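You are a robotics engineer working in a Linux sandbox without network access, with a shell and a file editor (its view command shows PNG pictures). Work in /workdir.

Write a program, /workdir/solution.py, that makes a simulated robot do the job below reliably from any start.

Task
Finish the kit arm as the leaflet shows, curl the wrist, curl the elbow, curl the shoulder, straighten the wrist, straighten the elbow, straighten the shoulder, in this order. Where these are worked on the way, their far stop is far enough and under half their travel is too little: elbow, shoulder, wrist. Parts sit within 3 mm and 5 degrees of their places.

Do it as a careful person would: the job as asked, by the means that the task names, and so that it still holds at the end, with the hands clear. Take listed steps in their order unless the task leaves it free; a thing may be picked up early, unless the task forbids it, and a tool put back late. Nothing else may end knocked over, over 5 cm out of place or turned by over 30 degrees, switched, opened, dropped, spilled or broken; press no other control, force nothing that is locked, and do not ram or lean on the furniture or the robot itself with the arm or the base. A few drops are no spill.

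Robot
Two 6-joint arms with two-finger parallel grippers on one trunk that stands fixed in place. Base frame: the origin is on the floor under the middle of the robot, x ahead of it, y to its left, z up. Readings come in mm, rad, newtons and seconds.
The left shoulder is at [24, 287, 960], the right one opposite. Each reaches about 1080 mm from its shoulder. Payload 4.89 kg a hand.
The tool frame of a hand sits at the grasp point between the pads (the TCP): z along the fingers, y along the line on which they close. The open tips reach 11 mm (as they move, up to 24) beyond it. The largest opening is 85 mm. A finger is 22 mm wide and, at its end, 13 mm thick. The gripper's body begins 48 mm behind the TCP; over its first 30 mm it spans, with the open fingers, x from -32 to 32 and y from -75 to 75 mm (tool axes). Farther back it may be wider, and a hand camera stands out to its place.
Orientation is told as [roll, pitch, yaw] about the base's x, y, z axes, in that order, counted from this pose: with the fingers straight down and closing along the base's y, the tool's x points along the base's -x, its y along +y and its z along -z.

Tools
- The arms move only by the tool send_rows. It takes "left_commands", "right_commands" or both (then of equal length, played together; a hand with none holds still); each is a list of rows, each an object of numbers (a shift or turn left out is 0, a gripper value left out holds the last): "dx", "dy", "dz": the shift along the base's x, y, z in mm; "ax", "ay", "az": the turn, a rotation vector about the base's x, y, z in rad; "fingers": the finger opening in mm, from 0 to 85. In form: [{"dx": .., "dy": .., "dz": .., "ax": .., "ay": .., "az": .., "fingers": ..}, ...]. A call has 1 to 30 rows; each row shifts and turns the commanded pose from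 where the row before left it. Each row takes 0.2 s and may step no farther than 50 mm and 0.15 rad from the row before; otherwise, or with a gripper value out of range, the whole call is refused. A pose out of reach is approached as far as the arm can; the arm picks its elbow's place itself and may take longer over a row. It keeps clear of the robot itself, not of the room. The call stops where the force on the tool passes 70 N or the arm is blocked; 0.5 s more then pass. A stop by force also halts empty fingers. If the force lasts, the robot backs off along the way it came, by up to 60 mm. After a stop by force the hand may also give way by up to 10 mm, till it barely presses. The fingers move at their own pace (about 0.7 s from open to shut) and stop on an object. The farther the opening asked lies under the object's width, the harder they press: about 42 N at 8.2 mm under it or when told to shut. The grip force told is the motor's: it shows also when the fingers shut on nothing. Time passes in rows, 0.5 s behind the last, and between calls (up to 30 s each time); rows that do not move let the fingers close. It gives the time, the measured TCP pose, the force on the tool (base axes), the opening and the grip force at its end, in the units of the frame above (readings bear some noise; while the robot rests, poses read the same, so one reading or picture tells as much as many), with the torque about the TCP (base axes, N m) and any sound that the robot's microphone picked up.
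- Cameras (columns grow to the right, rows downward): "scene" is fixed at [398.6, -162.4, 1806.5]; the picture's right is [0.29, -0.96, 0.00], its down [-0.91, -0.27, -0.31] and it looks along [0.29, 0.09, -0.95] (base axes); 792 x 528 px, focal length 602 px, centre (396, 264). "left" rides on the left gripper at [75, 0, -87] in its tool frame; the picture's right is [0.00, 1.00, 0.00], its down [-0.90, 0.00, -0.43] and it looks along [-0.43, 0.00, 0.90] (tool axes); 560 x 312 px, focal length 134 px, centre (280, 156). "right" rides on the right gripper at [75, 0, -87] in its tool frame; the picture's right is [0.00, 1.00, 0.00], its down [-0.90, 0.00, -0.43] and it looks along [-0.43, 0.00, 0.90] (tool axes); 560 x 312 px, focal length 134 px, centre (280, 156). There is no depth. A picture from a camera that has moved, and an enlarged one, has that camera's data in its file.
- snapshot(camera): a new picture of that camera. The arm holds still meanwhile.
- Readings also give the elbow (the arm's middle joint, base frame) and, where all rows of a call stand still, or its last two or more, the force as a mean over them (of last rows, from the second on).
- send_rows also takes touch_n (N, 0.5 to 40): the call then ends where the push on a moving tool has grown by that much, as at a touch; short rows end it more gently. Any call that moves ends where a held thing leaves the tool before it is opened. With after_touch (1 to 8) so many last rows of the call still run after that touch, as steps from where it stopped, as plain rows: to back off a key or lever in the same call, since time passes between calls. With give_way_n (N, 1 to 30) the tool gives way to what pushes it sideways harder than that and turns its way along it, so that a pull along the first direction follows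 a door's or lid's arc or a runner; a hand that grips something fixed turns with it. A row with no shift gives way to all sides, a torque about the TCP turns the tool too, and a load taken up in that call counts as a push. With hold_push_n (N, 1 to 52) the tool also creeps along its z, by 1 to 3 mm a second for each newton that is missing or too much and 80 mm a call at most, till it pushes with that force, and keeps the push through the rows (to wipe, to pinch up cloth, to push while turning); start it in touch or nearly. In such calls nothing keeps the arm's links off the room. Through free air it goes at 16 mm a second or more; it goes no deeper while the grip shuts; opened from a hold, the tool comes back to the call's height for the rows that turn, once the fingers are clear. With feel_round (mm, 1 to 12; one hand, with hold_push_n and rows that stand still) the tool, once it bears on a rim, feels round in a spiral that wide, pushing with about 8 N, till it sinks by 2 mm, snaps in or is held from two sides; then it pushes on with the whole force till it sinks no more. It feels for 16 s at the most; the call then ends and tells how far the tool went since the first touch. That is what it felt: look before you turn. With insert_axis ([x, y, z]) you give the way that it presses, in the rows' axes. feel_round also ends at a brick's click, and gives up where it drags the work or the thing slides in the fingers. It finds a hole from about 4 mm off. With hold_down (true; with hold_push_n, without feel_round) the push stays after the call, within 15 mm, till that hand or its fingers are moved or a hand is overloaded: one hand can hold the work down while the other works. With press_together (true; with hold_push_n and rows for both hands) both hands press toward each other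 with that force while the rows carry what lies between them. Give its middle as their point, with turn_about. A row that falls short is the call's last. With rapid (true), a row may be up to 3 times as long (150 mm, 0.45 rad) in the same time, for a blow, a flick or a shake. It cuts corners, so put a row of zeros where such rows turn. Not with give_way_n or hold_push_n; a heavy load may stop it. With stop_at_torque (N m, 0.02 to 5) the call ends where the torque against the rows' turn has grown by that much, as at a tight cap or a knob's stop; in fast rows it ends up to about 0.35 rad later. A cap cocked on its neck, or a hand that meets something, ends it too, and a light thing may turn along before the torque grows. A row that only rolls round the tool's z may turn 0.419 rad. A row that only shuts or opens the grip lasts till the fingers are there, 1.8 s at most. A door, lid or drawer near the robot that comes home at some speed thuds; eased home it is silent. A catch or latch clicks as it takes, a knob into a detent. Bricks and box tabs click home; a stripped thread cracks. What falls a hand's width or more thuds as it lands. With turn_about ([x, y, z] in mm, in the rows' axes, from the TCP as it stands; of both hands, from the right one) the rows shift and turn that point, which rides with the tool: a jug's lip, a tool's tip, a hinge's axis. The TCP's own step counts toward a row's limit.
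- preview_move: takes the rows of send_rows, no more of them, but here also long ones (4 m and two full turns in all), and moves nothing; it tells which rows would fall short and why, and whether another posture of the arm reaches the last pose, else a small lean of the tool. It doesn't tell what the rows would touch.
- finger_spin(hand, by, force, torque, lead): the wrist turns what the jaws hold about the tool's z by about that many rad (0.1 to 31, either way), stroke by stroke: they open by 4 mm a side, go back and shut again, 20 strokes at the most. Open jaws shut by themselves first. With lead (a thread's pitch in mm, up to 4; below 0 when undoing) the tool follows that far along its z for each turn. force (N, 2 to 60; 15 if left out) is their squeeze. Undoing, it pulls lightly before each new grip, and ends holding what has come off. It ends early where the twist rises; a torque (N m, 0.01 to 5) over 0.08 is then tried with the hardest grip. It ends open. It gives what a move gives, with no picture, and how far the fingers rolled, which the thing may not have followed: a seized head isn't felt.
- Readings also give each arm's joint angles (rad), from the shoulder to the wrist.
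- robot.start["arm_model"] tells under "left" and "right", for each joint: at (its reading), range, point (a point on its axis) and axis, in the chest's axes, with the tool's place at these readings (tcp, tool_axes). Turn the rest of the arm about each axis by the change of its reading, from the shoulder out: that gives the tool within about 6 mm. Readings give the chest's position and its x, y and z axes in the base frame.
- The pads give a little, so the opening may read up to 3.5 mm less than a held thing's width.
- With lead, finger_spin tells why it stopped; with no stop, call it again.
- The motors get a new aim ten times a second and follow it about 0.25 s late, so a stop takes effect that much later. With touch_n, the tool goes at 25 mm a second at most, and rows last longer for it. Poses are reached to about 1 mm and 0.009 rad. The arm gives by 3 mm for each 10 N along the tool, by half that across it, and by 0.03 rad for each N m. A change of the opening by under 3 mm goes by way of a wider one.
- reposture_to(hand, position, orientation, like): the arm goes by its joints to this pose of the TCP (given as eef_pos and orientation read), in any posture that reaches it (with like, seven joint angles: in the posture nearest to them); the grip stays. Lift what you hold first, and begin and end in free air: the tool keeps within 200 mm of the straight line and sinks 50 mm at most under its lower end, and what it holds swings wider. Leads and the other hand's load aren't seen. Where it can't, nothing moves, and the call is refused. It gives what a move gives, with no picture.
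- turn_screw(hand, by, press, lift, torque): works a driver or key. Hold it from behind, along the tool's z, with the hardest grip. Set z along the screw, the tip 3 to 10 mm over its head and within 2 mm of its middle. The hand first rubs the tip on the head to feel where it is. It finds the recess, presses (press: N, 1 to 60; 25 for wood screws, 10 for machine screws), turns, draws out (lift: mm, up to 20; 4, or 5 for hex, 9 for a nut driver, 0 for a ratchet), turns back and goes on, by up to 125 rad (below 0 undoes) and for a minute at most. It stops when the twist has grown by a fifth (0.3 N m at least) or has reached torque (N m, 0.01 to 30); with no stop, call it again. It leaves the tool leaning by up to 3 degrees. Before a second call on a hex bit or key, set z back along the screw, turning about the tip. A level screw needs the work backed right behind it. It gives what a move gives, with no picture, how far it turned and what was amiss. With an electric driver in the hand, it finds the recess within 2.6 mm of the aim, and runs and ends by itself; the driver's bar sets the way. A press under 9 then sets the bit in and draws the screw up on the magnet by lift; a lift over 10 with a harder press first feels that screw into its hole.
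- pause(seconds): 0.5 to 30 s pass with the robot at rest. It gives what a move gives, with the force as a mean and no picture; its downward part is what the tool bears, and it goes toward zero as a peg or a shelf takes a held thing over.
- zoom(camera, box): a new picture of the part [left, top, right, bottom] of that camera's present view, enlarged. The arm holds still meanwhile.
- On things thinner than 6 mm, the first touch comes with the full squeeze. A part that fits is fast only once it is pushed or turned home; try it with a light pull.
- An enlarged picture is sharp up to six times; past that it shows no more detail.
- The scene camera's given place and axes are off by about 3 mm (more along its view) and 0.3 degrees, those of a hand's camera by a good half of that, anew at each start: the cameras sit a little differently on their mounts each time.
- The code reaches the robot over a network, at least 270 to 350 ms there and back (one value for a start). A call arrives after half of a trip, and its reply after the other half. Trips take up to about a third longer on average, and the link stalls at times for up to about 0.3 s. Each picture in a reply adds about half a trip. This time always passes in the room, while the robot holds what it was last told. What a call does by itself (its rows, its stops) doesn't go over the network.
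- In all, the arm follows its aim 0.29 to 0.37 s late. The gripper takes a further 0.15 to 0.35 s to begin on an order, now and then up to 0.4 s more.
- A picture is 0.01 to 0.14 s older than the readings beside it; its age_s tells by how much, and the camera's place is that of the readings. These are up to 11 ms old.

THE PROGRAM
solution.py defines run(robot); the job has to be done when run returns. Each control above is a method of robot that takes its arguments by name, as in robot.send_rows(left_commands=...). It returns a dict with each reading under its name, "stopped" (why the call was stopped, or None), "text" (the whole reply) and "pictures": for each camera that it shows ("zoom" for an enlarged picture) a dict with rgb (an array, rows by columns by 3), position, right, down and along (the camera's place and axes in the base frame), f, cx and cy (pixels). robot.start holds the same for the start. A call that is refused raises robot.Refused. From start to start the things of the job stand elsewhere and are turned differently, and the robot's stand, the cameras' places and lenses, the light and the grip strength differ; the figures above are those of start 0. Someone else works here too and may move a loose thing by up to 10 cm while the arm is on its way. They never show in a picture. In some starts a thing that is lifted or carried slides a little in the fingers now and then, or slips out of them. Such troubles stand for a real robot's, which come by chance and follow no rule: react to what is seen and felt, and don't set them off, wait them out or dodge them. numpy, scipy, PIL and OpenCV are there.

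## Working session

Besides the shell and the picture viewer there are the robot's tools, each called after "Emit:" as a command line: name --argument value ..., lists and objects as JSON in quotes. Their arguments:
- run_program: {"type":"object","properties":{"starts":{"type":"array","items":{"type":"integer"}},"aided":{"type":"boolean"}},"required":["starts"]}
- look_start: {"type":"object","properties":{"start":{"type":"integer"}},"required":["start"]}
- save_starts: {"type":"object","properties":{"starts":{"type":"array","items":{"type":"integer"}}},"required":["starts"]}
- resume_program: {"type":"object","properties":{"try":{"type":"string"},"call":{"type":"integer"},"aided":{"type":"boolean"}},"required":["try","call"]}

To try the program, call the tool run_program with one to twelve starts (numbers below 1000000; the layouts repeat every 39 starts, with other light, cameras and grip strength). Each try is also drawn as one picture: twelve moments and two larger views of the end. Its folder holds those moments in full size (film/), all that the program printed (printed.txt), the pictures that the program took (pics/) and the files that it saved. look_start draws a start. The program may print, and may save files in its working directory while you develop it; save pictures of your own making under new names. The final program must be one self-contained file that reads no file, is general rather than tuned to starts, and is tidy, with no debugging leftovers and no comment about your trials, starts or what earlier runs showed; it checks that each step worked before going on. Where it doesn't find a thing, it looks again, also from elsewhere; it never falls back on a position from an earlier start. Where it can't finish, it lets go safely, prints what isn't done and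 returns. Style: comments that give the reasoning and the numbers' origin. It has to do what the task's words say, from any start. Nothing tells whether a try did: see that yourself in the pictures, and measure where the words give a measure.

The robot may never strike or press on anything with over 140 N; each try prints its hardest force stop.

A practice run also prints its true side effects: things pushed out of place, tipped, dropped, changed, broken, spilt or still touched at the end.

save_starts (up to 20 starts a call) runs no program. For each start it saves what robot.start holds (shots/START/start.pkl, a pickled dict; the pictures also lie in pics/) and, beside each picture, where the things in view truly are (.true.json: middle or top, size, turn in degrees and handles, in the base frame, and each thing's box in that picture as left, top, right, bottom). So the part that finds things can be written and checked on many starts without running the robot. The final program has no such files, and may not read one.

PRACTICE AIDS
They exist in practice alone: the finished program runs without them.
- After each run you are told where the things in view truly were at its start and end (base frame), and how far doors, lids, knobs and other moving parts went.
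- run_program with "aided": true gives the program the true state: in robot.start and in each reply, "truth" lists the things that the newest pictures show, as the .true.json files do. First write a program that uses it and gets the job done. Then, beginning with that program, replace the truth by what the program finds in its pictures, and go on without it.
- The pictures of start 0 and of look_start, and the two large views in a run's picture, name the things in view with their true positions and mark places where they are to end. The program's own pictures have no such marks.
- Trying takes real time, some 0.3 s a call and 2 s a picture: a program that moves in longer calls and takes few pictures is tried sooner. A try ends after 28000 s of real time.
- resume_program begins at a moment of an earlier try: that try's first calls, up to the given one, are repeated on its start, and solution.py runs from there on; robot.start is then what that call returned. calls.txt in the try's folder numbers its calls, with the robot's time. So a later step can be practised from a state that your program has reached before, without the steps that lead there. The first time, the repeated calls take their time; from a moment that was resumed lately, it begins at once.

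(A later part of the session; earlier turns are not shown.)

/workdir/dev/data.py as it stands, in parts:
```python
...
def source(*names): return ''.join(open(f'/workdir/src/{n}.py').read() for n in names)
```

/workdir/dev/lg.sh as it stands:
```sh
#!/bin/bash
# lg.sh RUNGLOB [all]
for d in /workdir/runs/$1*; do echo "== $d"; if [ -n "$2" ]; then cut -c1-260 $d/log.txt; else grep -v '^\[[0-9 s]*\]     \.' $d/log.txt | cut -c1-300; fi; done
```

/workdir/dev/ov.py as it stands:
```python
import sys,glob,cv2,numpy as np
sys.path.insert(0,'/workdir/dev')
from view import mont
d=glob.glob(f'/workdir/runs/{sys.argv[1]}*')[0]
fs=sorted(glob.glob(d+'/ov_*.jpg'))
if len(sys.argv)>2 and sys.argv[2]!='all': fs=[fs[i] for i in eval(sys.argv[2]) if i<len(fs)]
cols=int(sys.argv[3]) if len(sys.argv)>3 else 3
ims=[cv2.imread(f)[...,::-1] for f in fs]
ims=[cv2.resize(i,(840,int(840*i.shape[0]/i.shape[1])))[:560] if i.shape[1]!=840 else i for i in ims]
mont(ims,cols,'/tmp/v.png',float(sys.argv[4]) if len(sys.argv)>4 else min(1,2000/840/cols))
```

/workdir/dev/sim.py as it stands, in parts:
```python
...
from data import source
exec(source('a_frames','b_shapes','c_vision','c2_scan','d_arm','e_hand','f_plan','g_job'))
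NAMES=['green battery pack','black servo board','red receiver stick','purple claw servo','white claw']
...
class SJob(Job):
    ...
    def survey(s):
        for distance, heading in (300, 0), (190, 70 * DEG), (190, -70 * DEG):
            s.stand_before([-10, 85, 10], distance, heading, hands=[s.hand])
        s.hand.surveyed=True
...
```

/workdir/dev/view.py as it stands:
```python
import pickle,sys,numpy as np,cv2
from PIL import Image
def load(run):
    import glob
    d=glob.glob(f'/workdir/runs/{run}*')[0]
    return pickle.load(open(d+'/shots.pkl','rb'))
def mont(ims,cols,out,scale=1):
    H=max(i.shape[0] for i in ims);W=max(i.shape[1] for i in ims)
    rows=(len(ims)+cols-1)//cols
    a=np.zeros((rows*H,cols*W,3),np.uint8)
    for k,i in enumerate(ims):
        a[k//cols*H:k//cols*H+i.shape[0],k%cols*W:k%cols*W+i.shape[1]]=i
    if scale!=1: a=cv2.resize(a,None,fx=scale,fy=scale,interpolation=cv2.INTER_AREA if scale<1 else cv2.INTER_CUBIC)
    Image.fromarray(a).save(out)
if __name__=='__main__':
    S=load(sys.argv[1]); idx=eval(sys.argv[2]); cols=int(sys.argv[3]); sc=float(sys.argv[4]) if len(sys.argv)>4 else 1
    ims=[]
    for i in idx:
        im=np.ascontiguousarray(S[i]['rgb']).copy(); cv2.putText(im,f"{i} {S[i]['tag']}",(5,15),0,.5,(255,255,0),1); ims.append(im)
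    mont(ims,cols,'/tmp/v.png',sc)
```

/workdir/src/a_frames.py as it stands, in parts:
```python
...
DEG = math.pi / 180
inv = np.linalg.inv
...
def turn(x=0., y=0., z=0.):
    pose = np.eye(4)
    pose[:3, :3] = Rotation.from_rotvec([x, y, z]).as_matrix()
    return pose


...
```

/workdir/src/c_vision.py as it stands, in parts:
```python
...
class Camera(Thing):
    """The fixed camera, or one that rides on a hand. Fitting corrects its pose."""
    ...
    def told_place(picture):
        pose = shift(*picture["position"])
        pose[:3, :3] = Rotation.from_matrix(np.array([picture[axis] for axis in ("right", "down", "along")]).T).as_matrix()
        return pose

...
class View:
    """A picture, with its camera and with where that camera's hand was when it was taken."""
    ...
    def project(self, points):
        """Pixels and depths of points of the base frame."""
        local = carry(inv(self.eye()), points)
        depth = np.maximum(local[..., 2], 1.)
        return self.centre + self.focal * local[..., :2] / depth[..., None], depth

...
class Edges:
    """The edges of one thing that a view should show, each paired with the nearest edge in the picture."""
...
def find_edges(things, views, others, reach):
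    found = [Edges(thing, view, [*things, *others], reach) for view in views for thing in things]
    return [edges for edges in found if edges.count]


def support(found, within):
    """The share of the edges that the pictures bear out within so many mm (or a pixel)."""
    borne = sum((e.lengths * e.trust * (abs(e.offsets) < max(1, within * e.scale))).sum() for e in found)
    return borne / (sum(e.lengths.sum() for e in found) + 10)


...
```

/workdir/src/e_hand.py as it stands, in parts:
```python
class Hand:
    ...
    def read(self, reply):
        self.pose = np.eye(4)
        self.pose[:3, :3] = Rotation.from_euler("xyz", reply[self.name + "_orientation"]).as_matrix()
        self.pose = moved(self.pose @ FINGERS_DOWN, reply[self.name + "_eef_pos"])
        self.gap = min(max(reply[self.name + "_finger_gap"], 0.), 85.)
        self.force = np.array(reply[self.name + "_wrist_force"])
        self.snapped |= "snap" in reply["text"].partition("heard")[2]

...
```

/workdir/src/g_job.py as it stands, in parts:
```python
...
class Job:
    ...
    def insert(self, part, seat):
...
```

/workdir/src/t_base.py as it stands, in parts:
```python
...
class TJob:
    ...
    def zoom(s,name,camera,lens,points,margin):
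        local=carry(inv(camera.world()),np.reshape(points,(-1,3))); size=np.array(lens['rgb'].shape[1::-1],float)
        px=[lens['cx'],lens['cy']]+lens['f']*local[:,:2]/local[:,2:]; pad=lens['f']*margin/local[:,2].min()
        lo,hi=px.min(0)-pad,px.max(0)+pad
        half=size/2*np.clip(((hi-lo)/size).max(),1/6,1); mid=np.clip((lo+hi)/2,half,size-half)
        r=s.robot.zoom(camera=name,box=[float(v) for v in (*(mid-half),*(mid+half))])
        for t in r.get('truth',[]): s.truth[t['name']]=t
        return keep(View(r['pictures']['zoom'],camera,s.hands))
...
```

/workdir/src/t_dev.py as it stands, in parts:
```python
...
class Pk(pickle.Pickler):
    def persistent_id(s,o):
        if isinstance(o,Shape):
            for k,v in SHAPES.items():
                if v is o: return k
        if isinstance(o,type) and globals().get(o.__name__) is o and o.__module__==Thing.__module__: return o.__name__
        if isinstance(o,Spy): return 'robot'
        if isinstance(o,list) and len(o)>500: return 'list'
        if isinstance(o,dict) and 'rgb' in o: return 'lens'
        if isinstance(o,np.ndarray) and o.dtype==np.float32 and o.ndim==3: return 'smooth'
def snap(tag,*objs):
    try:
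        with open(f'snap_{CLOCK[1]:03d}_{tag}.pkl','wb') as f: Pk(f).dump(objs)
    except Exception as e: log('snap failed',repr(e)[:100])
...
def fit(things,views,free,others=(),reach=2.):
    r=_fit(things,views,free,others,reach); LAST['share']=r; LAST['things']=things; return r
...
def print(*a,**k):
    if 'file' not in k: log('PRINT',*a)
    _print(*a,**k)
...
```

Emit:
run_program --starts '[2,10]' --aided true

```text
start 2: the program ran to its end; ended at 582 s after 236 calls; force stops 0; side effects: none; picture: runs/016_start2/film.png
truly, at the start (base frame, mm): green battery pack middle [531.0, 77.0, 751.0], turned -118.0 degrees; black servo board middle [684.0, 242.0, 751.0], turned 161.0 degrees; red receiver stick middle [454.0, 49.0, 750.0], turned -106.0 degrees; purple claw servo middle [598.0, 110.0, 758.0], turned 117.0 degrees; white claw middle [457.0, -20.0, 768.0], turned 111.0 degrees; wrist middle [642.0, -6.0, 997.0], turned to 0.0 degrees (shut 0.0, open 50.0); elbow middle [642.0, -6.0, 948.0], turned to 0.0 degrees (shut 0.0, open 80.0); shoulder middle [642.0, -6.0, 872.0], turned to 0.0 degrees (shut 0.0, open 30.0)
truly, at the end (base frame, mm): green battery pack middle [745.0, 41.0, 757.0], turned -135.0 degrees; black servo board middle [692.0, 93.0, 763.0], turned -135.0 degrees; red receiver stick middle [687.0, 89.0, 774.0], turned 45.0 degrees; purple claw servo middle [642.0, -6.0, 1015.0], turned 45.0 degrees; white claw middle [641.0, -7.0, 1043.0], turned 45.0 degrees; wrist middle [642.0, -6.0, 997.0], turned to 0.9 degrees (shut 0.0, open 50.0); elbow middle [642.0, -6.0, 948.0], turned to 0.1 degrees (shut 0.0, open 80.0); shoulder middle [642.0, -6.0, 872.0], turned to -0.0 degrees (shut 0.0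, open 30.0)
truly, parts that move: wrist turns from 0 (shut) to 50 (open) degrees: 0 at the start, 0 to 50 on the way, 0.9 at the end; elbow turns from 0 (shut) to 80 (open) degrees: 0 at the start, 0 to 80 on the way, 0.1 at the end; shoulder turns from 0 (shut) to 30 (open) degrees: 0 at the start, 0 to 30 on the way, -0 at the end
the servo board has turned too far in the fingers
done

start 10: the program ran to its end; ended at 382 s after 168 calls; force stops 0; side effects: none; picture: runs/016_start10/film.png
truly, at the start (base frame, mm): green battery pack middle [388.0, 43.0, 751.0], turned -108.0 degrees; black servo board middle [356.0, 197.0, 751.0], turned 15.0 degrees; red receiver stick middle [355.0, -109.0, 750.0], turned 175.0 degrees; purple claw servo middle [535.0, -87.0, 759.0], turned -14.0 degrees; white claw middle [405.0, -152.0, 768.0], turned -142.0 degrees; wrist middle [508.0, 50.0, 997.0], turned to 0.0 degrees (shut 0.0, open 50.0); elbow middle [508.0, 50.0, 948.0], turned to 0.0 degrees (shut 0.0, open 80.0); shoulder middle [508.0, 50.0, 872.0], turned to 0.0 degrees (shut 0.0, open 30.0)
truly, at the end (base frame, mm): green battery pack middle [549.0, 155.0, 757.0], turned -90.0 degrees; black servo board middle [473.0, 155.0, 763.0], turned -90.0 degrees; red receiver stick middle [355.0, -110.0, 750.0], turned 177.0 degrees; purple claw servo middle [535.0, -87.0, 759.0], turned -14.0 degrees; white claw middle [405.0, -152.0, 768.0], turned -142.0 degrees; wrist middle [508.0, 50.0, 997.0], turned to 0.0 degrees (shut 0.0, open 50.0); elbow middle [508.0, 50.0, 948.0], turned to 0.0 degrees (shut 0.0, open 80.0); shoulder middle [508.0, 50.0, 872.0], turned to 0.0 degrees (shut 0.0, open 30.0); kit arm leaflet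 middle [717.0, 80.0, 875.0], turned -92.0 degrees
truly, parts that move: wrist turns from 0 (shut) to 50 (open) degrees: 0 at the start, 0 to 0 on the way, 0 at the end; elbow turns from 0 (shut) to 80 (open) degrees: 0 at the start, 0 to 0 on the way, 0 at the end; shoulder turns from 0 (shut) to 30 (open) degrees: 0 at the start, 0 to 0 on the way, 0 at the end
the battery does not go in
the battery does not go in
the fingers did not close on the receiver
there is no way to grip the receiver
there is no way to grip the receiver
there is no way to grip the receiver
there is no way to grip the receiver
there is no way to grip the receiver
there is no way to grip the receiver
there is no way to grip the receiver
there is no way to grip the receiver
stopped: the receiver could not be fitted
not done: fit the receiver, fit the claw servo, fit the claw, check the finished arm, curl the wrist, curl the elbow, curl the shoulder, straighten the wrist, straighten the elbow, straighten the shoulder
```

```bash
cd /workdir; dev/lg.sh 016_start2 | cut -c1-230 | grep -v 'search\|approach'
```

```text
== /workdir/runs/016_start2
[5 6s] find_kit ->  kit 637.2 -11.3 741.0 | -0.0 0.0 -44.9 true [642.0, -6.0, 827.0] cam 0.0 0.0 -0.0 | -0.0 0.0 0.0 share 0.23 ov0-2 cpu 11
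[11 6s] take_stock ->  battery True err [-5.9 -5.3 -0.5] yaw 0.5 tilt 0/0; servo board True err [-5.2 -4.7 -0.7] yaw 0.2 tilt 0/0; receiver True err [-6.1 -5.3 -1.5] yaw -0.0 tilt 0/0; claw servo True err [-5.6 -5.6 -1.4] yaw 0.7 
[11 6s] plan battery ->  left w37/49 t[10, 10] h7.0/-0  cpu 2
[20 76s] survey ->  kit 641.5 -6.1 741.7 | 0.0 0.0 -44.9 true [642.0, -6.0, 827.0] cam 0.2 -0.3 -0.1 | 0.2 0.1 0.1 share 0.78 ov9-14 cpu 14
[20 76s] plan battery ->  left w37/49 t[10, 10] h7.0/0  cpu 1
[22 85s] confirm battery ->  True err [-0.8 -0.6  0.4] yaw 0.6 tilt 0/0 share 0.05 ov15-15 cpu 1
[27 98s] pick_up battery ->  gap 36.7  cpu 0
[30 104s] measure_load ->  moved 0.4 -0.1 -1.2 | -0.1 -0.2 0.2 err [-2.2 -1.5 -0.8] yaw 0.4 tilt 0/0 angles 0.0/0.0 0.0/0.0 0.0/0.0 kit 641.3 -6.5 741.5 | 0.0 0.0 -44.9 share 0.81 ov16-16 cpu 2
[36 114s] press battery ->  2.8 snapped False  cpu 0
[36 114s] press_home battery ->  True at 0.2 0.8 2.7 | 0.0 -0.2 0.2  cpu 0
[39 118s] check_seat battery left ->  True at -0.3 -0.0 0.0 | 0.5 0.1 0.1 err [-1.3 -1.2  0.4] yaw 0.2 tilt 1/0 share 0.77 ov17-17 cpu 1
[39 118s] mount battery ->    cpu 22
[39 118s] plan servo board ->  left w46/58 t[10, 10] h5.0/0  cpu 0
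[41 124s] confirm servo board ->  True err [-0.2 -0.  -0.4] yaw 0.3 tilt 0/0 share 0.14 ov18-18 cpu 3
[46 139s] pick_up servo board ->  gap 46.0  cpu 0
[49 144s] measure_load ->  moved 0.6 0.3 -0.6 | 0.9 -5.5 0.1 err [-0.9  0.  -1.7] yaw 0.0 tilt 5/0 angles 0.0/0.0 0.0/0.0 0.0/0.0 kit 641.8 -5.6 741.2 | 0.0 0.0 -44.8 share 0.52 ov19-19 cpu 3
[49 144s] PRINT the servo board has turned too far in the fingers
[53 157s] measure_load ->  moved -0.2 -0.0 -1.4 | 0.2 -1.7 0.1 err [-1.4 -0.7  0.8] yaw 0.3 tilt 4/5 angles 0.0/0.0 0.0/0.0 0.0/0.0 kit 641.3 -6.4 741.5 | 0.0 0.0 -44.8 share 0.62 ov20-20 cpu 2
[57 168s] set_down servo board ->    cpu 2
[57 168s] free_hand ->    cpu 2
[57 168s] plan servo board ->  left w46/58 t[0, 0] h9.0/0  cpu 0
[59 175s] confirm servo board ->  True err [-0.9  0.5  1. ] yaw 0.3 tilt 0/0 share 0.13 ov21-21 cpu 2
[64 189s] pick_up servo board ->  gap 46.1  cpu 0
[67 197s] measure_load ->  moved 0.3 0.0 -6.4 | -0.0 0.1 0.0 err [-1.3 -0.6  0. ] yaw 0.1 tilt 0/1 angles 0.0/0.0 0.0/0.0 0.0/0.0 kit 641.4 -6.6 741.3 | 0.0 0.0 -44.8 share 0.66 ov22-22 cpu 2
[76 211s] press servo board ->  0.3 snapped True  cpu 0
[76 211s] press_home servo board ->  True at -1.0 0.4 0.3 | -0.0 -0.1 -0.1  cpu 0
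[79 214s] check_seat servo board left ->  True at 0.0 0.0 0.0 | 0.0 0.0 0.0 err [-1.5 -0.3  0.2] yaw 0.3 tilt 0/0 share 0.69 ov23-23 cpu 1
[79 214s] mount servo board ->    cpu 14
[79 214s] plan receiver ->  left w16/28 t[0, 0] h2.5/0  cpu 2
[82 227s] confirm receiver ->  True err [-0.8  1.1 -1. ] yaw -0.0 tilt 0/0 share 0.15 ov24-24 cpu 1
[88 241s] pick_up receiver ->  gap 16.0  cpu 0
[92 251s] measure_load servo board ->  moved -0.2 0.2 0.1 | 0.9 0.6 0.1 err [-1.2 -1.4 -0.5] yaw 0.4 tilt 1/0 angles 0.0/0.0 0.0/0.0 0.0/0.0 kit 641.2 -6.6 741.5 | 0.0 0.0 -44.7 share 0.80 ov25-25 cpu 2
[100 264s] press receiver ->  0.0 snapped True  cpu 0
[100 264s] press_home receiver ->  True at -0.6 0.6 -0.1 | 0.3 -0.0 0.1  cpu 0
[103 268s] check_seat receiver left ->  True at 0.0 0.0 0.0 | 0.0 0.0 0.0 err [-1.  -0.7 -0.2] yaw 0.2 tilt 0/1 share 0.66 ov26-26 cpu 1
[103 268s] mount receiver ->    cpu 7
[103 268s] plan claw servo ->  left w12/24 t[0, 0] h7.0/0  cpu 1
[105 273s] confirm claw servo ->  True err [-0.4 -0.9 -0.9] yaw 0.5 tilt 0/0 share 0.19 ov27-27 cpu 1
[112 288s] pick_up claw servo ->  gap 12.0  cpu 0
[115 294s] measure_load wrist ->  moved -2.0 -0.0 0.6 | 0.1 5.0 -0.0 err [-1.2 -0.2 -0.2] yaw 0.2 tilt 5/0 angles 0.3/0.0 0.1/0.0 -0.7/0.0 kit 641.2 -5.7 741.2 | 0.0 0.0 -44.8 share 0.45 ov28-28 cpu 2
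[125 309s] press claw servo ->  0.7 snapped False  cpu 0
[130 317s] press claw servo ->  0.1 snapped True  cpu 0
[130 317s] press_home claw servo ->  True at -1.1 0.6 0.1 | 0.0 0.1 -0.2  cpu 0
[133 321s] check_seat claw servo left ->  True at 0.0 0.0 0.0 | 0.0 0.0 0.0 err [-1.3 -0.6 -0.9] yaw 0.2 tilt 1/1 share 0.72 ov29-29 cpu 1
[133 321s] mount claw servo ->    cpu 5
[133 321s] plan claw ->  left w19/31 t[0, 1] h12.0/0  cpu 1
[135 328s] confirm claw ->  True err [-0.6 -0.8 -1.3] yaw 0.1 tilt 0/0 share 0.14 ov30-30 cpu 2
[141 343s] pick_up claw ->  gap 19.0  cpu 0
[144 350s] measure_load claw servo ->  moved -0.5 0.1 0.1 | 0.1 0.9 0.1 err [-2.1 -1.9 -1.3] yaw 0.2 tilt 2/1 angles 0.2/0.3 0.9/0.3 -0.5/0.0 kit 641.2 -6.0 741.1 | 0.0 0.0 -44.8 share 0.71 ov31-31 cpu 2
[157 371s] press claw ->  -0.0 snapped True  cpu 0
[157 371s] press_home claw ->  True at -0.2 0.6 -0.0 | 0.1 0.2 -0.1  cpu 0
[160 375s] check_seat claw left ->  True at 0.0 0.0 0.0 | 0.0 0.0 0.0 err [-1.9 -1.  -1. ] yaw 0.2 tilt 1/1 share 0.62 ov32-32 cpu 1
[160 375s] mount claw ->    cpu 8
[163 382s] measure_arm ->  angles 0.3/0.3 0.5/0.3 -0.3/0.0 share 0.72 ov33-34 cpu 5
[163 382s]   bend plan wrist left w30 to 50 z=[ 0.98  0.   -0.17]
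[170 406s] swing wrist ->  angles 0.3/0.0 0.5/3.2 50.0/50.0  cpu 1
[173 409s] measure_arm ->  angles -0.1/0.0 3.7/3.2 49.6/50.0 share 0.71 ov35-36 cpu 4
[173 409s]   bend plan elbow left w19 to 80 z=[ 0.87  0.   -0.5 ]
[184 440s] swing elbow ->  angles -0.1/0.3 80.0/80.0 49.6/50.0  cpu 3
[187 444s] measure_arm ->  angles 0.3/0.3 79.5/80.0 50.9/50.0 share 0.56 ov37-38 cpu 6
[187 444s]   bend plan shoulder left w26 to 30 z=[ 0.94  0.   -0.34]
[196 471s] swing shoulder ->  angles 30.0/30.0 79.5/80.0 50.9/50.0  cpu 2
[199 474s] measure_arm ->  angles 29.9/30.0 79.7/80.0 50.4/50.0 share 0.63 ov39-40 cpu 5
[199 474s]   bend plan wrist left w22 to 0 z=[-0.   -0.94  0.34]
[210 506s] swing wrist ->  angles 29.9/30.0 79.7/77.6 0.0/0.0  cpu 2
[213 510s] measure_arm ->  angles 29.8/30.0 77.8/77.6 -0.1/0.0 share 0.61 ov41-42 cpu 5
[213 510s]   bend plan elbow left w33 to 0 z=[-0.   -0.87 -0.5 ]
[221 541s] swing elbow ->  angles 29.8/29.7 0.0/0.0 -0.1/0.7  cpu 2
[224 545s] measure_arm ->  angles 29.5/29.7 0.0/0.0 0.8/0.7 share 0.59 ov43-44 cpu 6
[224 545s]   bend plan shoulder left w26 to 0 z=[ 0.94  0.   -0.34]
[232 571s] swing shoulder ->  angles 0.0/-0.0 0.0/0.1 0.8/0.9  cpu 1
[235 573s] measure_arm ->  angles -0.0/-0.0 0.3/0.1 0.5/0.9 share 0.79 ov45-46 cpu 4
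[236 582s] PRINT done
[236 582s] real 787 cpu 147
```

```bash
cd /workdir; dev/lg.sh 016_start10 | cut -c1-230 | grep -v 'search\|approach' | head -70
```

```text
== /workdir/runs/016_start10
[5 7s] find_kit ->  kit 507.4 58.5 742.8 | 0.0 -0.0 0.1 true [508.0, 50.0, 827.0] cam 0.0 0.0 0.0 | -0.0 -0.0 0.0 share 0.21 ov0-2 cpu 11
[11 7s] take_stock ->  battery True err [-0.7  8.6  1.3] yaw -0.0 tilt 0/0; servo board True err [-0.7  8.4  1.1] yaw -0.1 tilt 0/0; receiver True err [-0.3  8.7  0.3] yaw 0.5 tilt 0/0; claw servo True err [-0.1  8.3 -0.6] yaw -0.
[11 7s] plan battery ->  left w37/49 t[0, 0] h9.0/0  cpu 2
[20 75s] survey ->  kit 509.1 49.4 742.5 | 0.0 0.0 0.8 true [508.0, 50.0, 827.0] cam 0.0 1.3 0.2 | 0.3 0.0 -0.7 share 0.73 ov9-14 cpu 14
[20 75s] plan battery ->  left w37/49 t[0, 0] h9.0/0  cpu 1
[22 85s] confirm battery ->  True err [ 0.2 -1.2  1.2] yaw 0.7 tilt 0/0 share 0.06 ov15-15 cpu 1
[27 99s] pick_up battery ->  gap 36.8  cpu 0
[30 106s] measure_load ->  moved -0.2 -0.7 -0.4 | -0.9 -0.4 0.1 err [ 1.2 -1.5  0.1] yaw -0.2 tilt 1/0 angles 0.0/0.0 0.0/0.0 0.0/0.0 kit 510.1 48.3 742.5 | 0.0 0.0 0.7 share 0.71 ov16-16 cpu 2
[37 117s] press battery ->  6.4 snapped False  cpu 0
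[37 117s] press_home battery ->  False at -0.3 -0.8 5.3 | -0.2 0.0 -0.3  cpu 0
[39 119s] measure_load ->  moved -0.1 -0.9 -0.3 | -1.2 -0.7 0.3 err [ 0.1 -1.5  0.4] yaw -0.1 tilt 1/1 angles 0.0/0.0 0.0/0.0 0.0/0.0 kit 509.9 48.2 742.4 | 0.0 0.0 0.7 share 0.69 ov17-17 cpu 2
[46 131s] press battery ->  7.9 snapped False  cpu 0
[46 131s] press_home battery ->  False at -1.8 0.3 8.1 | 0.1 -0.1 0.2  cpu 0
[48 133s] measure_load ->  moved -0.2 -0.9 -0.3 | -1.2 -0.8 0.1 err [-0.1 -1.4 -0.1] yaw 0.4 tilt 0/1 angles 0.0/0.0 0.0/0.0 0.0/0.0 kit 509.8 48.3 742.3 | 0.0 0.0 0.7 share 0.70 ov18-18 cpu 1
[54 144s] press battery ->  8.1 snapped False  cpu 0
[54 144s] press_home battery ->  False at 2.4 0.2 8.0 | -0.0 -0.3 0.2  cpu 0
[55 146s] PRINT the battery does not go in
[58 154s] measure_load ->  moved -0.0 -1.0 -0.1 | -1.0 -1.7 0.4 err [-0.6  0.4  0.8] yaw 0.7 tilt 1/1 angles 0.0/0.0 0.0/0.0 0.0/0.0 kit 507.8 50.0 742.4 | 0.0 0.0 0.8 share 0.70 ov19-19 cpu 2
[62 166s] set_down battery ->    cpu 3
[62 166s] free_hand ->    cpu 3
[62 166s] plan battery ->  left w37/49 t[0, 0] h9.0/0  cpu 0
[64 168s] confirm battery ->  True err [-0.5 -0.8  1.2] yaw 0.9 tilt 0/0 share 0.05 ov20-20 cpu 1
[72 185s] pick_up battery ->  gap 37.2  cpu 0
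[75 194s] measure_load ->  moved 0.8 -0.7 -0.2 | -0.9 0.2 -0.1 err [ 0.8 -0.9  1.1] yaw -0.4 tilt 1/0 angles 0.0/0.0 0.0/0.0 0.0/0.0 kit 509.8 48.6 742.4 | 0.0 0.0 0.7 share 0.66 ov21-21 cpu 2
[80 202s] press battery ->  8.3 snapped False  cpu 0
[80 202s] press_home battery ->  False at 0.0 0.5 8.4 | 0.0 0.1 -0.2  cpu 0
[82 204s] measure_load ->  moved 1.2 -0.8 -0.6 | -1.1 -0.1 -0.2 err [ 0.1 -2.1  0.8] yaw -0.4 tilt 0/1 angles 0.0/0.0 0.0/0.0 0.0/0.0 kit 509.8 48.3 742.5 | 0.0 0.0 0.7 share 0.66 ov22-22 cpu 1
[88 215s] press battery ->  7.8 snapped False  cpu 0
[88 215s] press_home battery ->  False at -1.9 0.5 7.9 | 0.1 -0.1 0.4  cpu 0
[90 217s] measure_load ->  moved 1.3 -0.8 -0.7 | -1.3 -0.2 -0.1 err [ 0.1 -1.8  0.7] yaw -0.4 tilt 0/1 angles 0.0/0.0 0.0/0.0 0.0/0.0 kit 509.9 48.3 742.5 | 0.0 0.0 0.8 share 0.67 ov23-23 cpu 2
[97 229s] press battery ->  7.3 snapped False  cpu 0
[97 229s] press_home battery ->  False at 1.9 -0.2 7.5 | 0.1 0.0 -0.2  cpu 0
[98 231s] PRINT the battery does not go in
[101 239s] measure_load ->  moved 1.5 -0.8 -0.2 | -0.7 -2.1 0.5 err [-0.4  0.2  0.6] yaw 0.2 tilt 2/2 angles 0.0/0.0 0.0/0.0 0.0/0.0 kit 508.3 51.0 742.4 | 0.0 0.0 0.9 share 0.72 ov24-24 cpu 1
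[105 250s] set_down battery ->    cpu 2
[105 250s] free_hand ->    cpu 2
[105 250s] plan battery ->  left w37/49 t[0, 0] h9.0/0  cpu 1
[107 252s] confirm battery ->  True err [-0.3 -0.2  1.4] yaw 1.0 tilt 0/0 share 0.04 ov25-25 cpu 1
[112 265s] pick_up battery ->  gap 37.1  cpu 0
[115 274s] measure_load ->  moved 0.8 -0.8 -3.2 | -1.3 0.7 -0.1 err [ 1.1 -0.6  0.5] yaw -0.1 tilt 1/1 angles 0.0/0.0 0.0/0.0 0.0/0.0 kit 510.1 48.7 742.4 | 0.0 0.0 0.8 share 0.70 ov26-26 cpu 1
[121 284s] press battery ->  3.0 snapped False  cpu 0
[121 284s] press_home battery ->  True at -0.0 -1.2 3.0 | -0.3 -0.0 -0.1  cpu 0
[124 288s] check_seat battery left ->  True at 0.4 1.0 -0.3 | 0.6 -0.0 0.5 err [ 0.2 -1.6  1. ] yaw 1.2 tilt 1/0 share 0.70 ov27-27 cpu 1
[124 288s] mount battery ->    cpu 41
[124 288s] plan servo board ->  left w46/58 t[0, 0] h7.0/0  cpu 0
[126 294s] confirm servo board ->  True err [ 0.  -0.8  0.6] yaw 0.6 tilt 0/0 share 0.09 ov28-28 cpu 2
[131 308s] pick_up servo board ->  gap 45.8  cpu 0
[134 314s] measure_load ->  moved 0.2 -0.5 0.1 | -0.5 0.5 0.1 err [ 0.6 -2.1  0.4] yaw 0.6 tilt 1/0 angles 0.0/0.0 0.0/0.0 0.0/0.0 kit 509.4 49.0 742.0 | -0.0 0.0 0.7 share 0.61 ov29-29 cpu 2
[146 333s] press servo board ->  -0.2 snapped True  cpu 0
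[146 333s] press_home servo board ->  True at -0.6 -0.6 -0.2 | -0.1 0.2 -0.2  cpu 0
[149 337s] check_seat servo board left ->  True at 0.0 0.0 0.0 | 0.0 0.0 0.0 err [-0.1 -1.4  0.6] yaw 0.9 tilt 0/0 share 0.61 ov30-30 cpu 1
[149 337s] mount servo board ->    cpu 5
[149 337s] plan receiver ->  left w16/28 t[0, 0] h2.5/0  cpu 2
[151 345s] confirm receiver ->  True err [ 0.9 -0.6 -0.3] yaw 1.2 tilt 0/0 share 0.10 ov31-31 cpu 2
[151 345s] plan receiver ->  left w16/28 t[0, 0] h2.5/0  cpu 2
[153 351s] confirm receiver ->  True err [ 1.  -0.5 -0.3] yaw 1.1 tilt 0/0 share 0.07 ov32-32 cpu 1
[158 363s] pick_up receiver -> FAIL Trouble('the fingers did not close on the receiver')   cpu 0
[158 363s] PRINT the fingers did not close on the receiver
[159 366s] free_hand ->    cpu 0
[168 382s] inspect receiver ->  True err [-0.  -0.4  5. ] yaw 0.4 tilt 179/0 share 0.66 ov33-34 cpu 3
[168 382s] locate receiver ->  err [-0.  -0.4  5. ] yaw 0.4 tilt 179/0 share 0.66 ov33-34 cpu 6
[168 382s] plan receiver -> FAIL Trouble('there is no way to grip the receiver')   cpu 5
[168 382s] PRINT there is no way to grip the receiver
[168 382s] free_hand ->    cpu 0
[168 382s] plan receiver -> FAIL Trouble('there is no way to grip the receiver')   cpu 5
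[168 382s] PRINT there is no way to grip the receiver
[168 382s] free_hand ->    cpu 0
[168 382s] plan receiver -> FAIL Trouble('there is no way to grip the receiver')   cpu 5
[168 382s] PRINT there is no way to grip the receiver
```

```bash
cd /workdir; ls -l --time-style=full-iso runs/016_start2/{ov_000.jpg,log.txt} runs/016_start10/{ov_000.jpg,log.txt}; tail -1 runs/016_start10/log.txt; grep -E '^\[15[3-9] ' runs/016_start10/log.txt | cut -c1-200; cat dev/data.py | head -30; ls runs/016_start10/*.pkl | head -8; python dev/ov.py 016_start10 "[9,10,11,12,13,14]" 2
```

```text
-rw-r--r-- 1 agent agent  24806 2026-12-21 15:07:24.492855789 +0000 runs/016_start10/log.txt
-rw-r--r-- 1 agent agent  97432 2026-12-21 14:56:47.971093421 +0000 runs/016_start10/ov_000.jpg
-rw-r--r-- 1 agent agent  28618 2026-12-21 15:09:29.194726894 +0000 runs/016_start2/log.txt
-rw-r--r-- 1 agent agent 111676 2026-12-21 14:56:47.425559239 +0000 runs/016_start2/ov_000.jpg
[168 382s] real 662 cpu 147
[153 351s]   search receiver 1.1s [(1.54, 356, -110, 750, 1.0), (1.53, 356, -110, 750, 1.0), (0.47, 352, -110, 750, 1.0), (0.44, 353, -112, 750, 1.0)] true [355.0, -109.0, 750.0]
[153 351s] confirm receiver ->  True err [ 1.  -0.5 -0.3] yaw 1.1 tilt 0/0 share 0.07 ov32-32 cpu 1
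[153 351s] approach receiver ->    cpu 7
[154 356s]     . l 10 {'touch_n': 6}  [357.0, -108.2, 777.2] F [-0.8, -0.5, 0.2] T [0.01, -0.02, -0.01] gap 28.0 0.0  
[155 357s]     . l 1   [356.2, -109.0, 774.9] F [0.7, -0.2, -0.4] T [-0.03, 0.02, 0.01] gap 28.0 0.0  
[156 358s]     . l 1   [356.1, -109.9, 773.9] F [0.2, 0.2, 0.1] T [0.0, -0.03, 0.01] gap 28.0 0.0  
[157 360s]     . l 3  0.0 [356.4, -109.8, 776.0] F [-1.6, -1.3, 5.6] T [0.05, -0.03, -0.01] gap 10.5 20.8  
[158 363s]     . l 3  28.0 [356.4, -109.8, 776.0] F [-1.0, -0.1, 0.1] T [-0.02, 0.02, 0.0] gap 27.6 0.0  
[158 363s] pick_up receiver -> FAIL Trouble('the fingers did not close on the receiver')   cpu 0
[158 363s] PRINT the fingers did not close on the receiver
[159 366s]     . l 4 {'touch_n': 15}  [356.7, -108.8, 828.7] F [-0.1, -0.1, -0.4] T [0.01, 0.0, 0.01] gap 27.6 0.1  
[159 366s] free_hand ->    cpu 0
import pickle,glob,json,sys,time,os
sys.path.insert(0,'/workdir/dev')
from view import mont
def source(*names): return ''.join(open(f'/workdir/src/{n}.py').read() for n in names)
runs/016_start10/snap_005_find_kit.pkl
runs/016_start10/snap_011_take_stock.pkl
runs/016_start10/snap_020_survey.pkl
runs/016_start10/snap_022_confirm.pkl
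runs/016_start10/snap_030_measure_load.pkl
runs/016_start10/snap_039_measure_load.pkl
runs/016_start10/snap_048_measure_load.pkl
runs/016_start10/snap_058_measure_load.pkl
```

View /tmp/v.png

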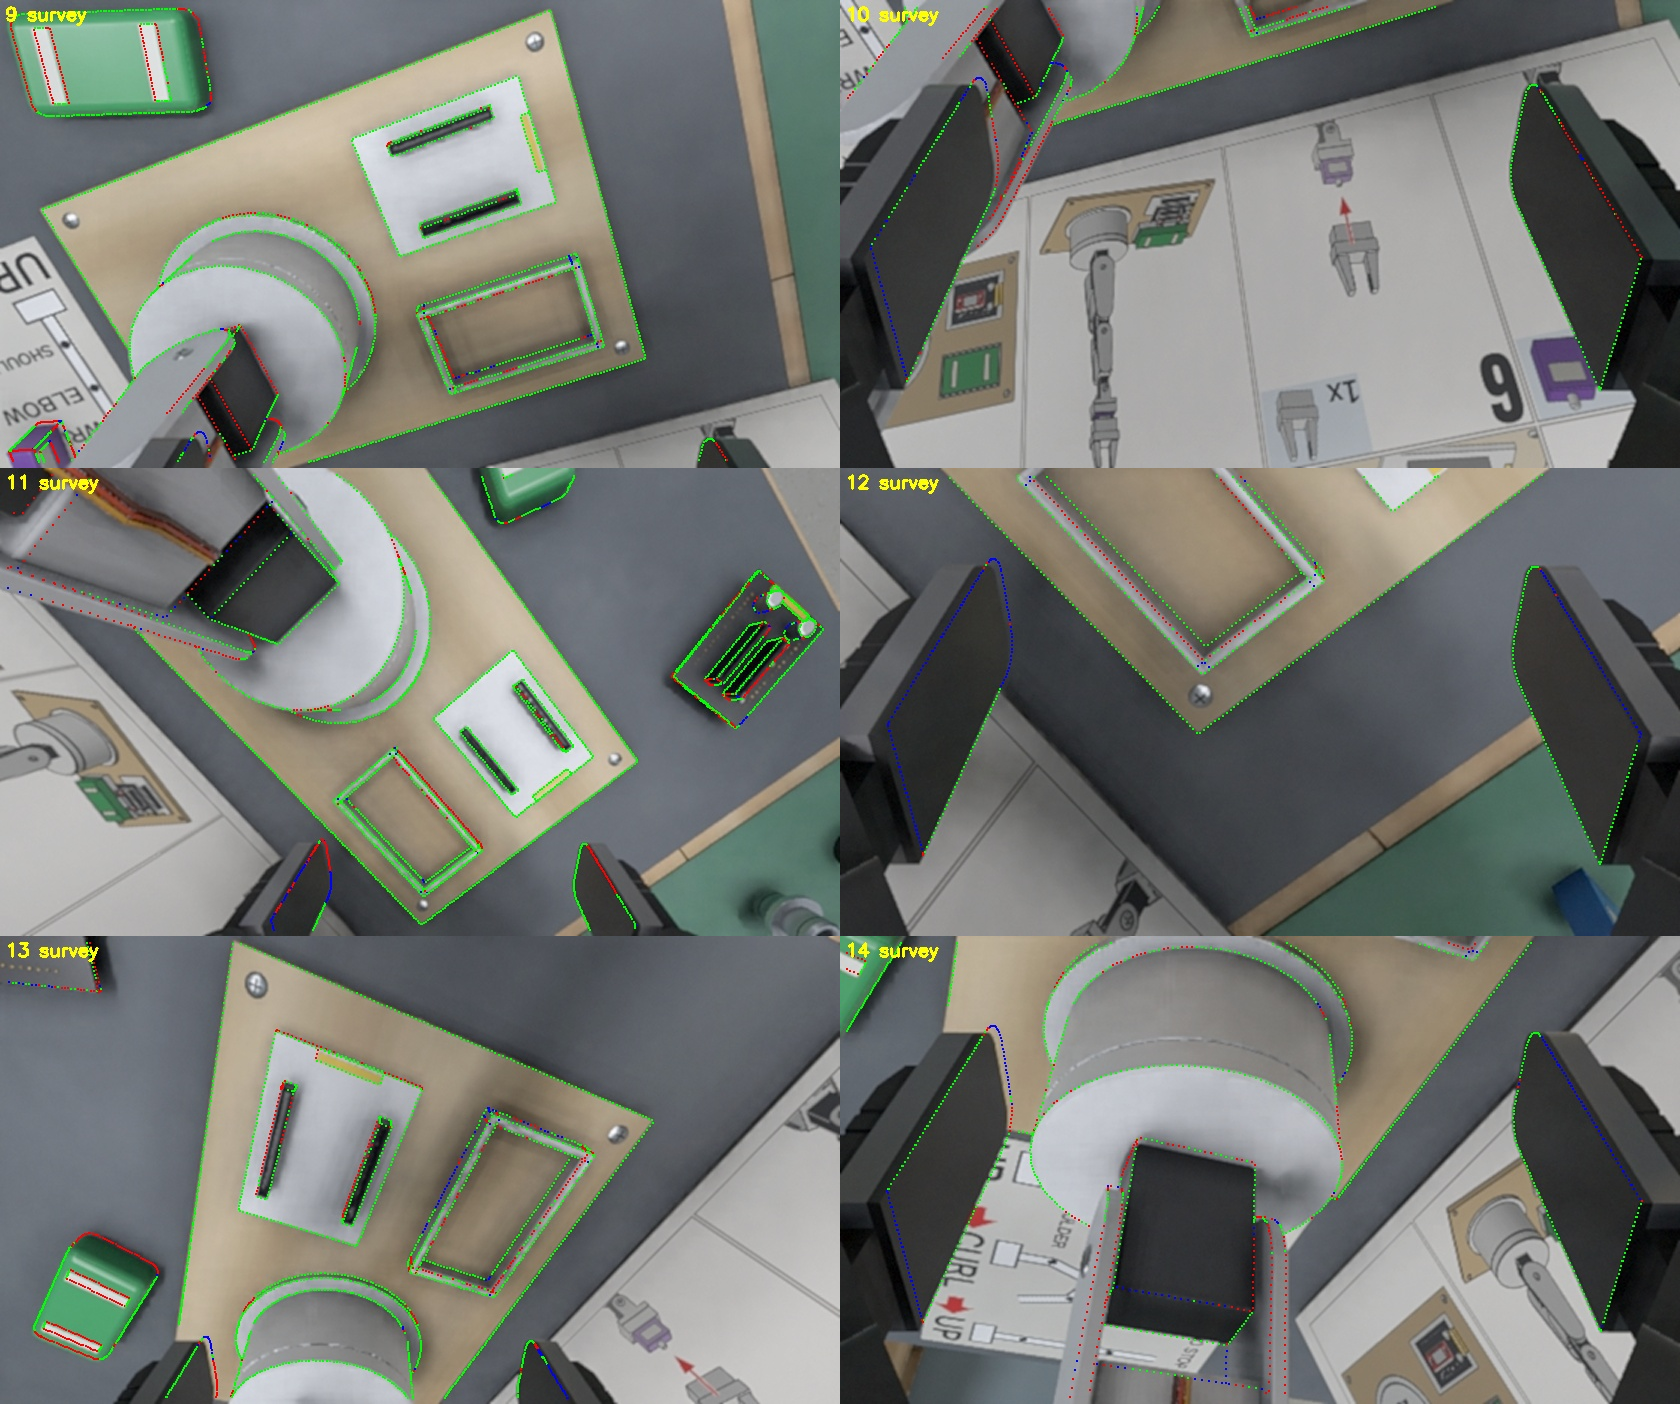

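```bash
cd /workdir; cat > dev/snap.py <<'E'
import pickle,sys,glob,time,warnings
warnings.simplefilter('ignore')
sys.path.insert(0,'/workdir/dev')
from data import source
from view import mont
exec(source('a_frames','b_shapes','c_vision','c2_scan','d_arm','e_hand','f_plan','g_job'))
class Un(pickle.Unpickler):
    def persistent_load(s,k):
        return None if k in('robot','list','lens','smooth') else globals()[k]
def load(f):
    o=Un(open(f,'rb')).load()
    for v in o[0]: v.smooth=cv2.GaussianBlur(255*(v.rgb.astype(np.float32)/255)**.8,(0,0),.7)
    return o
def fmt(T): return ' '.join(f'{v:.1f}' for v in T[:3,3])+' | '+' '.join(f'{v:.2f}' for v in Rotation.from_matrix(T[:3,:3]).as_rotvec(degrees=True))
def overlay(view,things,tag='',w=840):
    im=(255*(view.rgb/255.)**.7).astype(np.uint8); k=w/im.shape[1]; im=cv2.resize(im,None,fx=k,fy=k,interpolation=cv2.INTER_CUBIC)
    for t in things:
        e=Edges(t,view,list(things),.4)
        if not e.count: continue
        for q,o,wt in zip(view.project(e.points)[0],e.offsets,e.trust):
            x,y=(q*k).astype(int); im[y:y+2,x:x+2]=(0,255,0) if abs(o)<max(1,.3*e.scale) and wt>.2 else (255,0,0) if wt>.2 else (0,0,255)
    cv2.putText(im,tag,(5,20),0,.6,(255,255,0),2)
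    return im
E
cat > dev/x1.py <<'E'
exec(open('/workdir/dev/snap.py').read())
for f in glob.glob('/workdir/runs/016*/snap*survey.pkl'):
    views,things,kit,hand=load(f); cam=hand.camera; pads=things[-1]; k0=kit.pose
    print(f,fmt(kit.pose),fmt(inv(cam.told)@cam.pose), [round(v.screens[0].shape.size[1],1) for v in views])
    others=things[:-1]
    for roll in (-.4,0,.4):
      for reach in (3.5,2,1):
        cam.pose=cam.told@turn(z=roll*DEG); kit.pose=k0
        s=fit([kit,pads],views,{kit:(5,5,5,0,0,1),cam:(2,2,4,.2,.2,.2)},others,reach=reach)
        print('  ',roll,reach,f'{s:.2f} pads {support(find_edges([pads],views[1::2],others,.4),.3):.2f}',fmt(kit.pose),' cam',fmt(inv(cam.told)@cam.pose))
E
python dev/x1.py
```

```text
Traceback (most recent call last):
  File "/workdir/dev/x1.py", line 3, in <module>
    views,things,kit,hand=load(f); cam=hand.camera; pads=things[-1]; k0=kit.pose
                          ~~~~^^^
  File "<string>", line 12, in load
AttributeError: 'View' object has no attribute 'rgb'
```

```bash
cd /workdir; ls runs/016_start10/pics | head -30; cat runs/016_start10/pics/013*.json; ls -la runs/016_start10/snap_020_survey.pkl; sed -i "s/isinstance(o,dict) and 'rgb' in o/isinstance(o,dict) and 'cx' in o/" src/t_dev.py
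```

```text
000_left.json
000_left.png
000_right.json
000_right.png
000_scene.json
000_scene.png
001_zoom.json
001_zoom.png
002_zoom.json
002_zoom.png
006_zoom.json
006_zoom.png
007_zoom.json
007_zoom.png
009_zoom.json
009_zoom.png
010_zoom.json
010_zoom.png
011_zoom.json
011_zoom.png
012_zoom.json
012_zoom.png
013_zoom.json
013_zoom.png
016_zoom.json
016_zoom.png
017_zoom.json
017_zoom.png
021_zoom.json
021_zoom.png
{"position": [192.1, 19.4, 1816.0], "right": [0.025, -0.9997, 0.0], "down": [-0.9753, -0.0244, -0.2194], "along": [0.2194, 0.0055, -0.9756], "f": 3055.2, "cx": 992.3, "cy": 586.3, "age_s": 0.127}-rw-r--r-- 1 agent agent 82675 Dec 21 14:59 runs/016_start10/snap_020_survey.pkl
```

```bash
cd /workdir; ls runs/016_start10/pics/*.png | wc -l; grep -c zoom runs/016_start10/calls.txt; ls runs/016_start10/pics/*.png | xargs -n1 basename | tr '\n' ' '; for n in 016 017 021 022 025 026; do cat runs/016_start10/pics/${n}_zoom.json; echo; done; head -24 runs/016_start10/calls.txt | tr '\n' ';'; grep -E '^\[(12|15|18) ' runs/016_start10/log.txt | cut -c1-150
```

```text
42
39
000_left.png 000_right.png 000_scene.png 001_zoom.png 002_zoom.png 006_zoom.png 007_zoom.png 009_zoom.png 010_zoom.png 011_zoom.png 012_zoom.png 013_zoom.png 016_zoom.png 017_zoom.png 021_zoom.png 022_zoom.png 025_zoom.png 026_zoom.png 029_zoom.png 040_zoom.png 051_zoom.png 062_zoom.png 074_zoom.png 081_zoom.png 094_zoom.png 102_zoom.png 111_zoom.png 124_zoom.png 131_zoom.png 141_zoom.png 150_zoom.png 153_zoom.png 162_zoom.png 178_zoom.png 180_zoom.png 183_zoom.png 191_zoom.png 192_zoom.png 193_zoom.png 195_zoom.png 197_zoom.png 199_zoom.png {"position": [415.4, 173.7, 1040.2], "right": [0.3392, 0.9406, -0.0027], "down": [0.8504, -0.3055, 0.4284], "along": [0.4021, -0.1476, -0.9037], "f": 457.3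, "cx": 300.0, "cy": 223.0, "age_s": 0.126}
{"position": [415.5, 173.7, 1040.2], "right": [0.3393, 0.9406, -0.0026], "down": [0.8504, -0.3055, 0.4284], "along": [0.4022, -0.1475, -0.9036], "f": 497.1, "cx": 274.1, "cy": -18.6, "age_s": 0.11}
{"position": [487.6, 119.5, 943.6], "right": [-0.7662, 0.6426, -0.0017], "down": [0.6246, 0.7453, 0.2335], "along": [0.1513, 0.1777, -0.9724], "f": 235.1, "cx": 300.5, "cy": 214.7, "age_s": 0.106}
{"position": [487.6, 119.6, 943.6], "right": [-0.7661, 0.6427, -0.0018], "down": [0.6246, 0.7452, 0.2335], "along": [0.1514, 0.1777, -0.9724], "f": 485.6, "cx": 279.5, "cy": -8.0, "age_s": 0.116}
{"position": [465.4, 223.7, 916.6], "right": [0.9391, 0.3438, 0.0017], "down": [0.2711, -0.7436, 0.6112], "along": [0.2114, -0.5734, -0.7915], "f": 291.5, "cx": 243.4, "cy": 225.8, "age_s": 0.13}
{"position": [465.4, 223.7, 916.6], "right": [0.9391, 0.3438, 0.0018], "down": [0.2711, -0.7436, 0.6112], "along": [0.2114, -0.5734, -0.7915], "f": 486.4, "cx": 279.5, "cy": -9.0, "age_s": 0.103}
1 0.8 s zoom;2 1.4 s zoom;3 4.0 s send_rows;4 6.6 s send_rows;5 6.9 s zoom;6 18.5 s zoom;7 19.1 s zoom;8 19.6 s zoom;9 20.1 s zoom;10 20.6 s zoom;11 21.2 s zoom;12 54.8 s send_rows;13 55.1 s zoom;14 60.9 s zoom;15 66.3 s send_rows;16 66.7 s zoom;17 67.2 s zoom;18 75.2 s send_rows;19 75.5 s zoom;20 76.0 s zoom;21 85.4 s send_rows;22 85.7 s zoom;23 90.4 s send_rows;24 91.7 s send_rows;[12 55s]     . l 12  85.0 [485.8, 149.0, 952.1] F [-0.1, -0.4, 0.3] T [0.01, -0.01, 0.01] gap 85.3 0.1  
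[15 66s]     . l 13  85.0 [523.4, 162.6, 842.3] F [-0.5, 0.3, 0.1] T [0.03, 0.02, 0.02] gap 85.3 0.1  
[18 75s]     . l 19  85.0 [496.8, 138.1, 846.8] F [-0.2, 0.2, -0.3] T [-0.01, -0.03, -0.03] gap 85.3 0.1  
```

```bash
cd /workdir; cat >> dev/snap.py <<'E'
import json,os
def old_load(f):
    """snapshots whose views were not stored"""
    d=os.path.dirname(f); n=int(os.path.basename(f).split('_')[1])
    views,things,kit,hand=Un(open(f,'rb')).load()
    zs=[int(l.split()[0]) for l in open(d+'/calls.txt') if 'zoom' in l]; fs=sorted(glob.glob(d+'/pics/*zoom.png'))
    sel=[p for z,p in zip(zs,fs) if z<=n][-len(views):]; out=[]; p0=hand.pose
    for p in sel:
        j=json.load(open(p[:-3]+'json')); j['rgb']=cv2.imread(p)[...,::-1].copy()
        hand.pose=Camera.told_place(j)@inv(hand.camera.told); out.append(View(j,hand.camera))
    hand.pose=p0
    return out,things,kit,hand
E
sed -i 's/=load(f)/=old_load(f)/' dev/x1.py; python dev/x1.py
```

```text
/workdir/runs/016_start2/snap_020_survey.pkl 641.5 -6.1 741.7 | 0.00 0.00 -44.89 0.2 -0.3 -0.1 | 0.16 0.12 0.10 [np.float64(154.0), np.float64(154.0), np.float64(154.0), np.float64(154.0), np.float64(154.0), np.float64(154.0)]
   -0.4 3.5 0.78 pads 0.62 641.5 -6.1 741.6 | 0.00 0.00 -44.86  cam 0.2 -0.3 -0.1 | 0.16 0.14 0.07
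   -0.4 2 0.78 pads 0.62 641.5 -6.1 741.6 | 0.00 0.00 -44.86  cam 0.2 -0.3 -0.1 | 0.16 0.14 0.07
   -0.4 1 0.78 pads 0.62 641.5 -6.1 741.6 | 0.00 0.00 -44.86  cam 0.2 -0.3 -0.1 | 0.16 0.14 0.07
   0 3.5 0.78 pads 0.61 641.5 -6.1 741.7 | 0.00 0.00 -44.88  cam 0.2 -0.3 -0.1 | 0.16 0.12 0.10
   0 2 0.78 pads 0.61 641.5 -6.1 741.7 | 0.00 0.00 -44.88  cam 0.2 -0.3 -0.1 | 0.16 0.12 0.10
   0 1 0.78 pads 0.61 641.5 -6.1 741.7 | 0.00 0.00 -44.88  cam 0.2 -0.3 -0.1 | 0.16 0.12 0.10
   0.4 3.5 0.78 pads 0.61 641.5 -6.1 741.7 | 0.00 0.00 -44.91  cam 0.3 -0.3 -0.1 | 0.16 0.11 0.12
   0.4 2 0.78 pads 0.61 641.5 -6.1 741.7 | 0.00 0.00 -44.91  cam 0.3 -0.3 -0.1 | 0.16 0.11 0.12
   0.4 1 0.78 pads 0.61 641.5 -6.1 741.7 | 0.00 0.00 -44.91  cam 0.3 -0.3 -0.1 | 0.16 0.11 0.12
/workdir/runs/016_start10/snap_020_survey.pkl 509.1 49.4 742.5 | 0.00 0.00 0.76 0.0 1.3 0.2 | 0.30 0.04 -0.67 [np.float64(154.0), np.float64(154.0), np.float64(154.0), np.float64(154.0), np.float64(154.0), np.float64(154.0)]
   -0.4 3.5 0.73 pads 0.40 509.1 49.4 742.5 | -0.00 0.00 0.79  cam -0.0 1.3 0.2 | 0.29 0.06 -0.70
   -0.4 2 0.73 pads 0.40 509.1 49.4 742.5 | -0.00 0.00 0.79  cam -0.0 1.3 0.2 | 0.29 0.06 -0.70
   -0.4 1 0.73 pads 0.40 509.1 49.4 742.5 | -0.00 0.00 0.79  cam -0.0 1.3 0.2 | 0.29 0.06 -0.70
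   0 3.5 0.73 pads 0.40 509.1 49.4 742.5 | -0.00 0.00 0.76  cam 0.0 1.2 0.2 | 0.29 0.04 -0.67
   0 2 0.73 pads 0.40 509.1 49.4 742.5 | -0.00 0.00 0.76  cam 0.0 1.2 0.2 | 0.29 0.05 -0.67
   0 1 0.74 pads 0.29 508.0 49.4 743.5 | 0.00 0.00 -0.03  cam -0.3 1.7 -0.7 | 0.28 0.03 0.12
   0.4 3.5 0.73 pads 0.41 509.0 49.3 742.5 | -0.00 0.00 0.73  cam 0.1 1.2 0.3 | 0.29 0.02 -0.64
   0.4 2 0.74 pads 0.29 507.9 49.4 743.5 | 0.00 0.00 -0.09  cam -0.3 1.6 -0.7 | 0.27 0.01 0.18
   0.4 1 0.74 pads 0.29 507.9 49.4 743.5 | 0.00 0.00 -0.09  cam -0.3 1.6 -0.7 | 0.27 0.00 0.18
```

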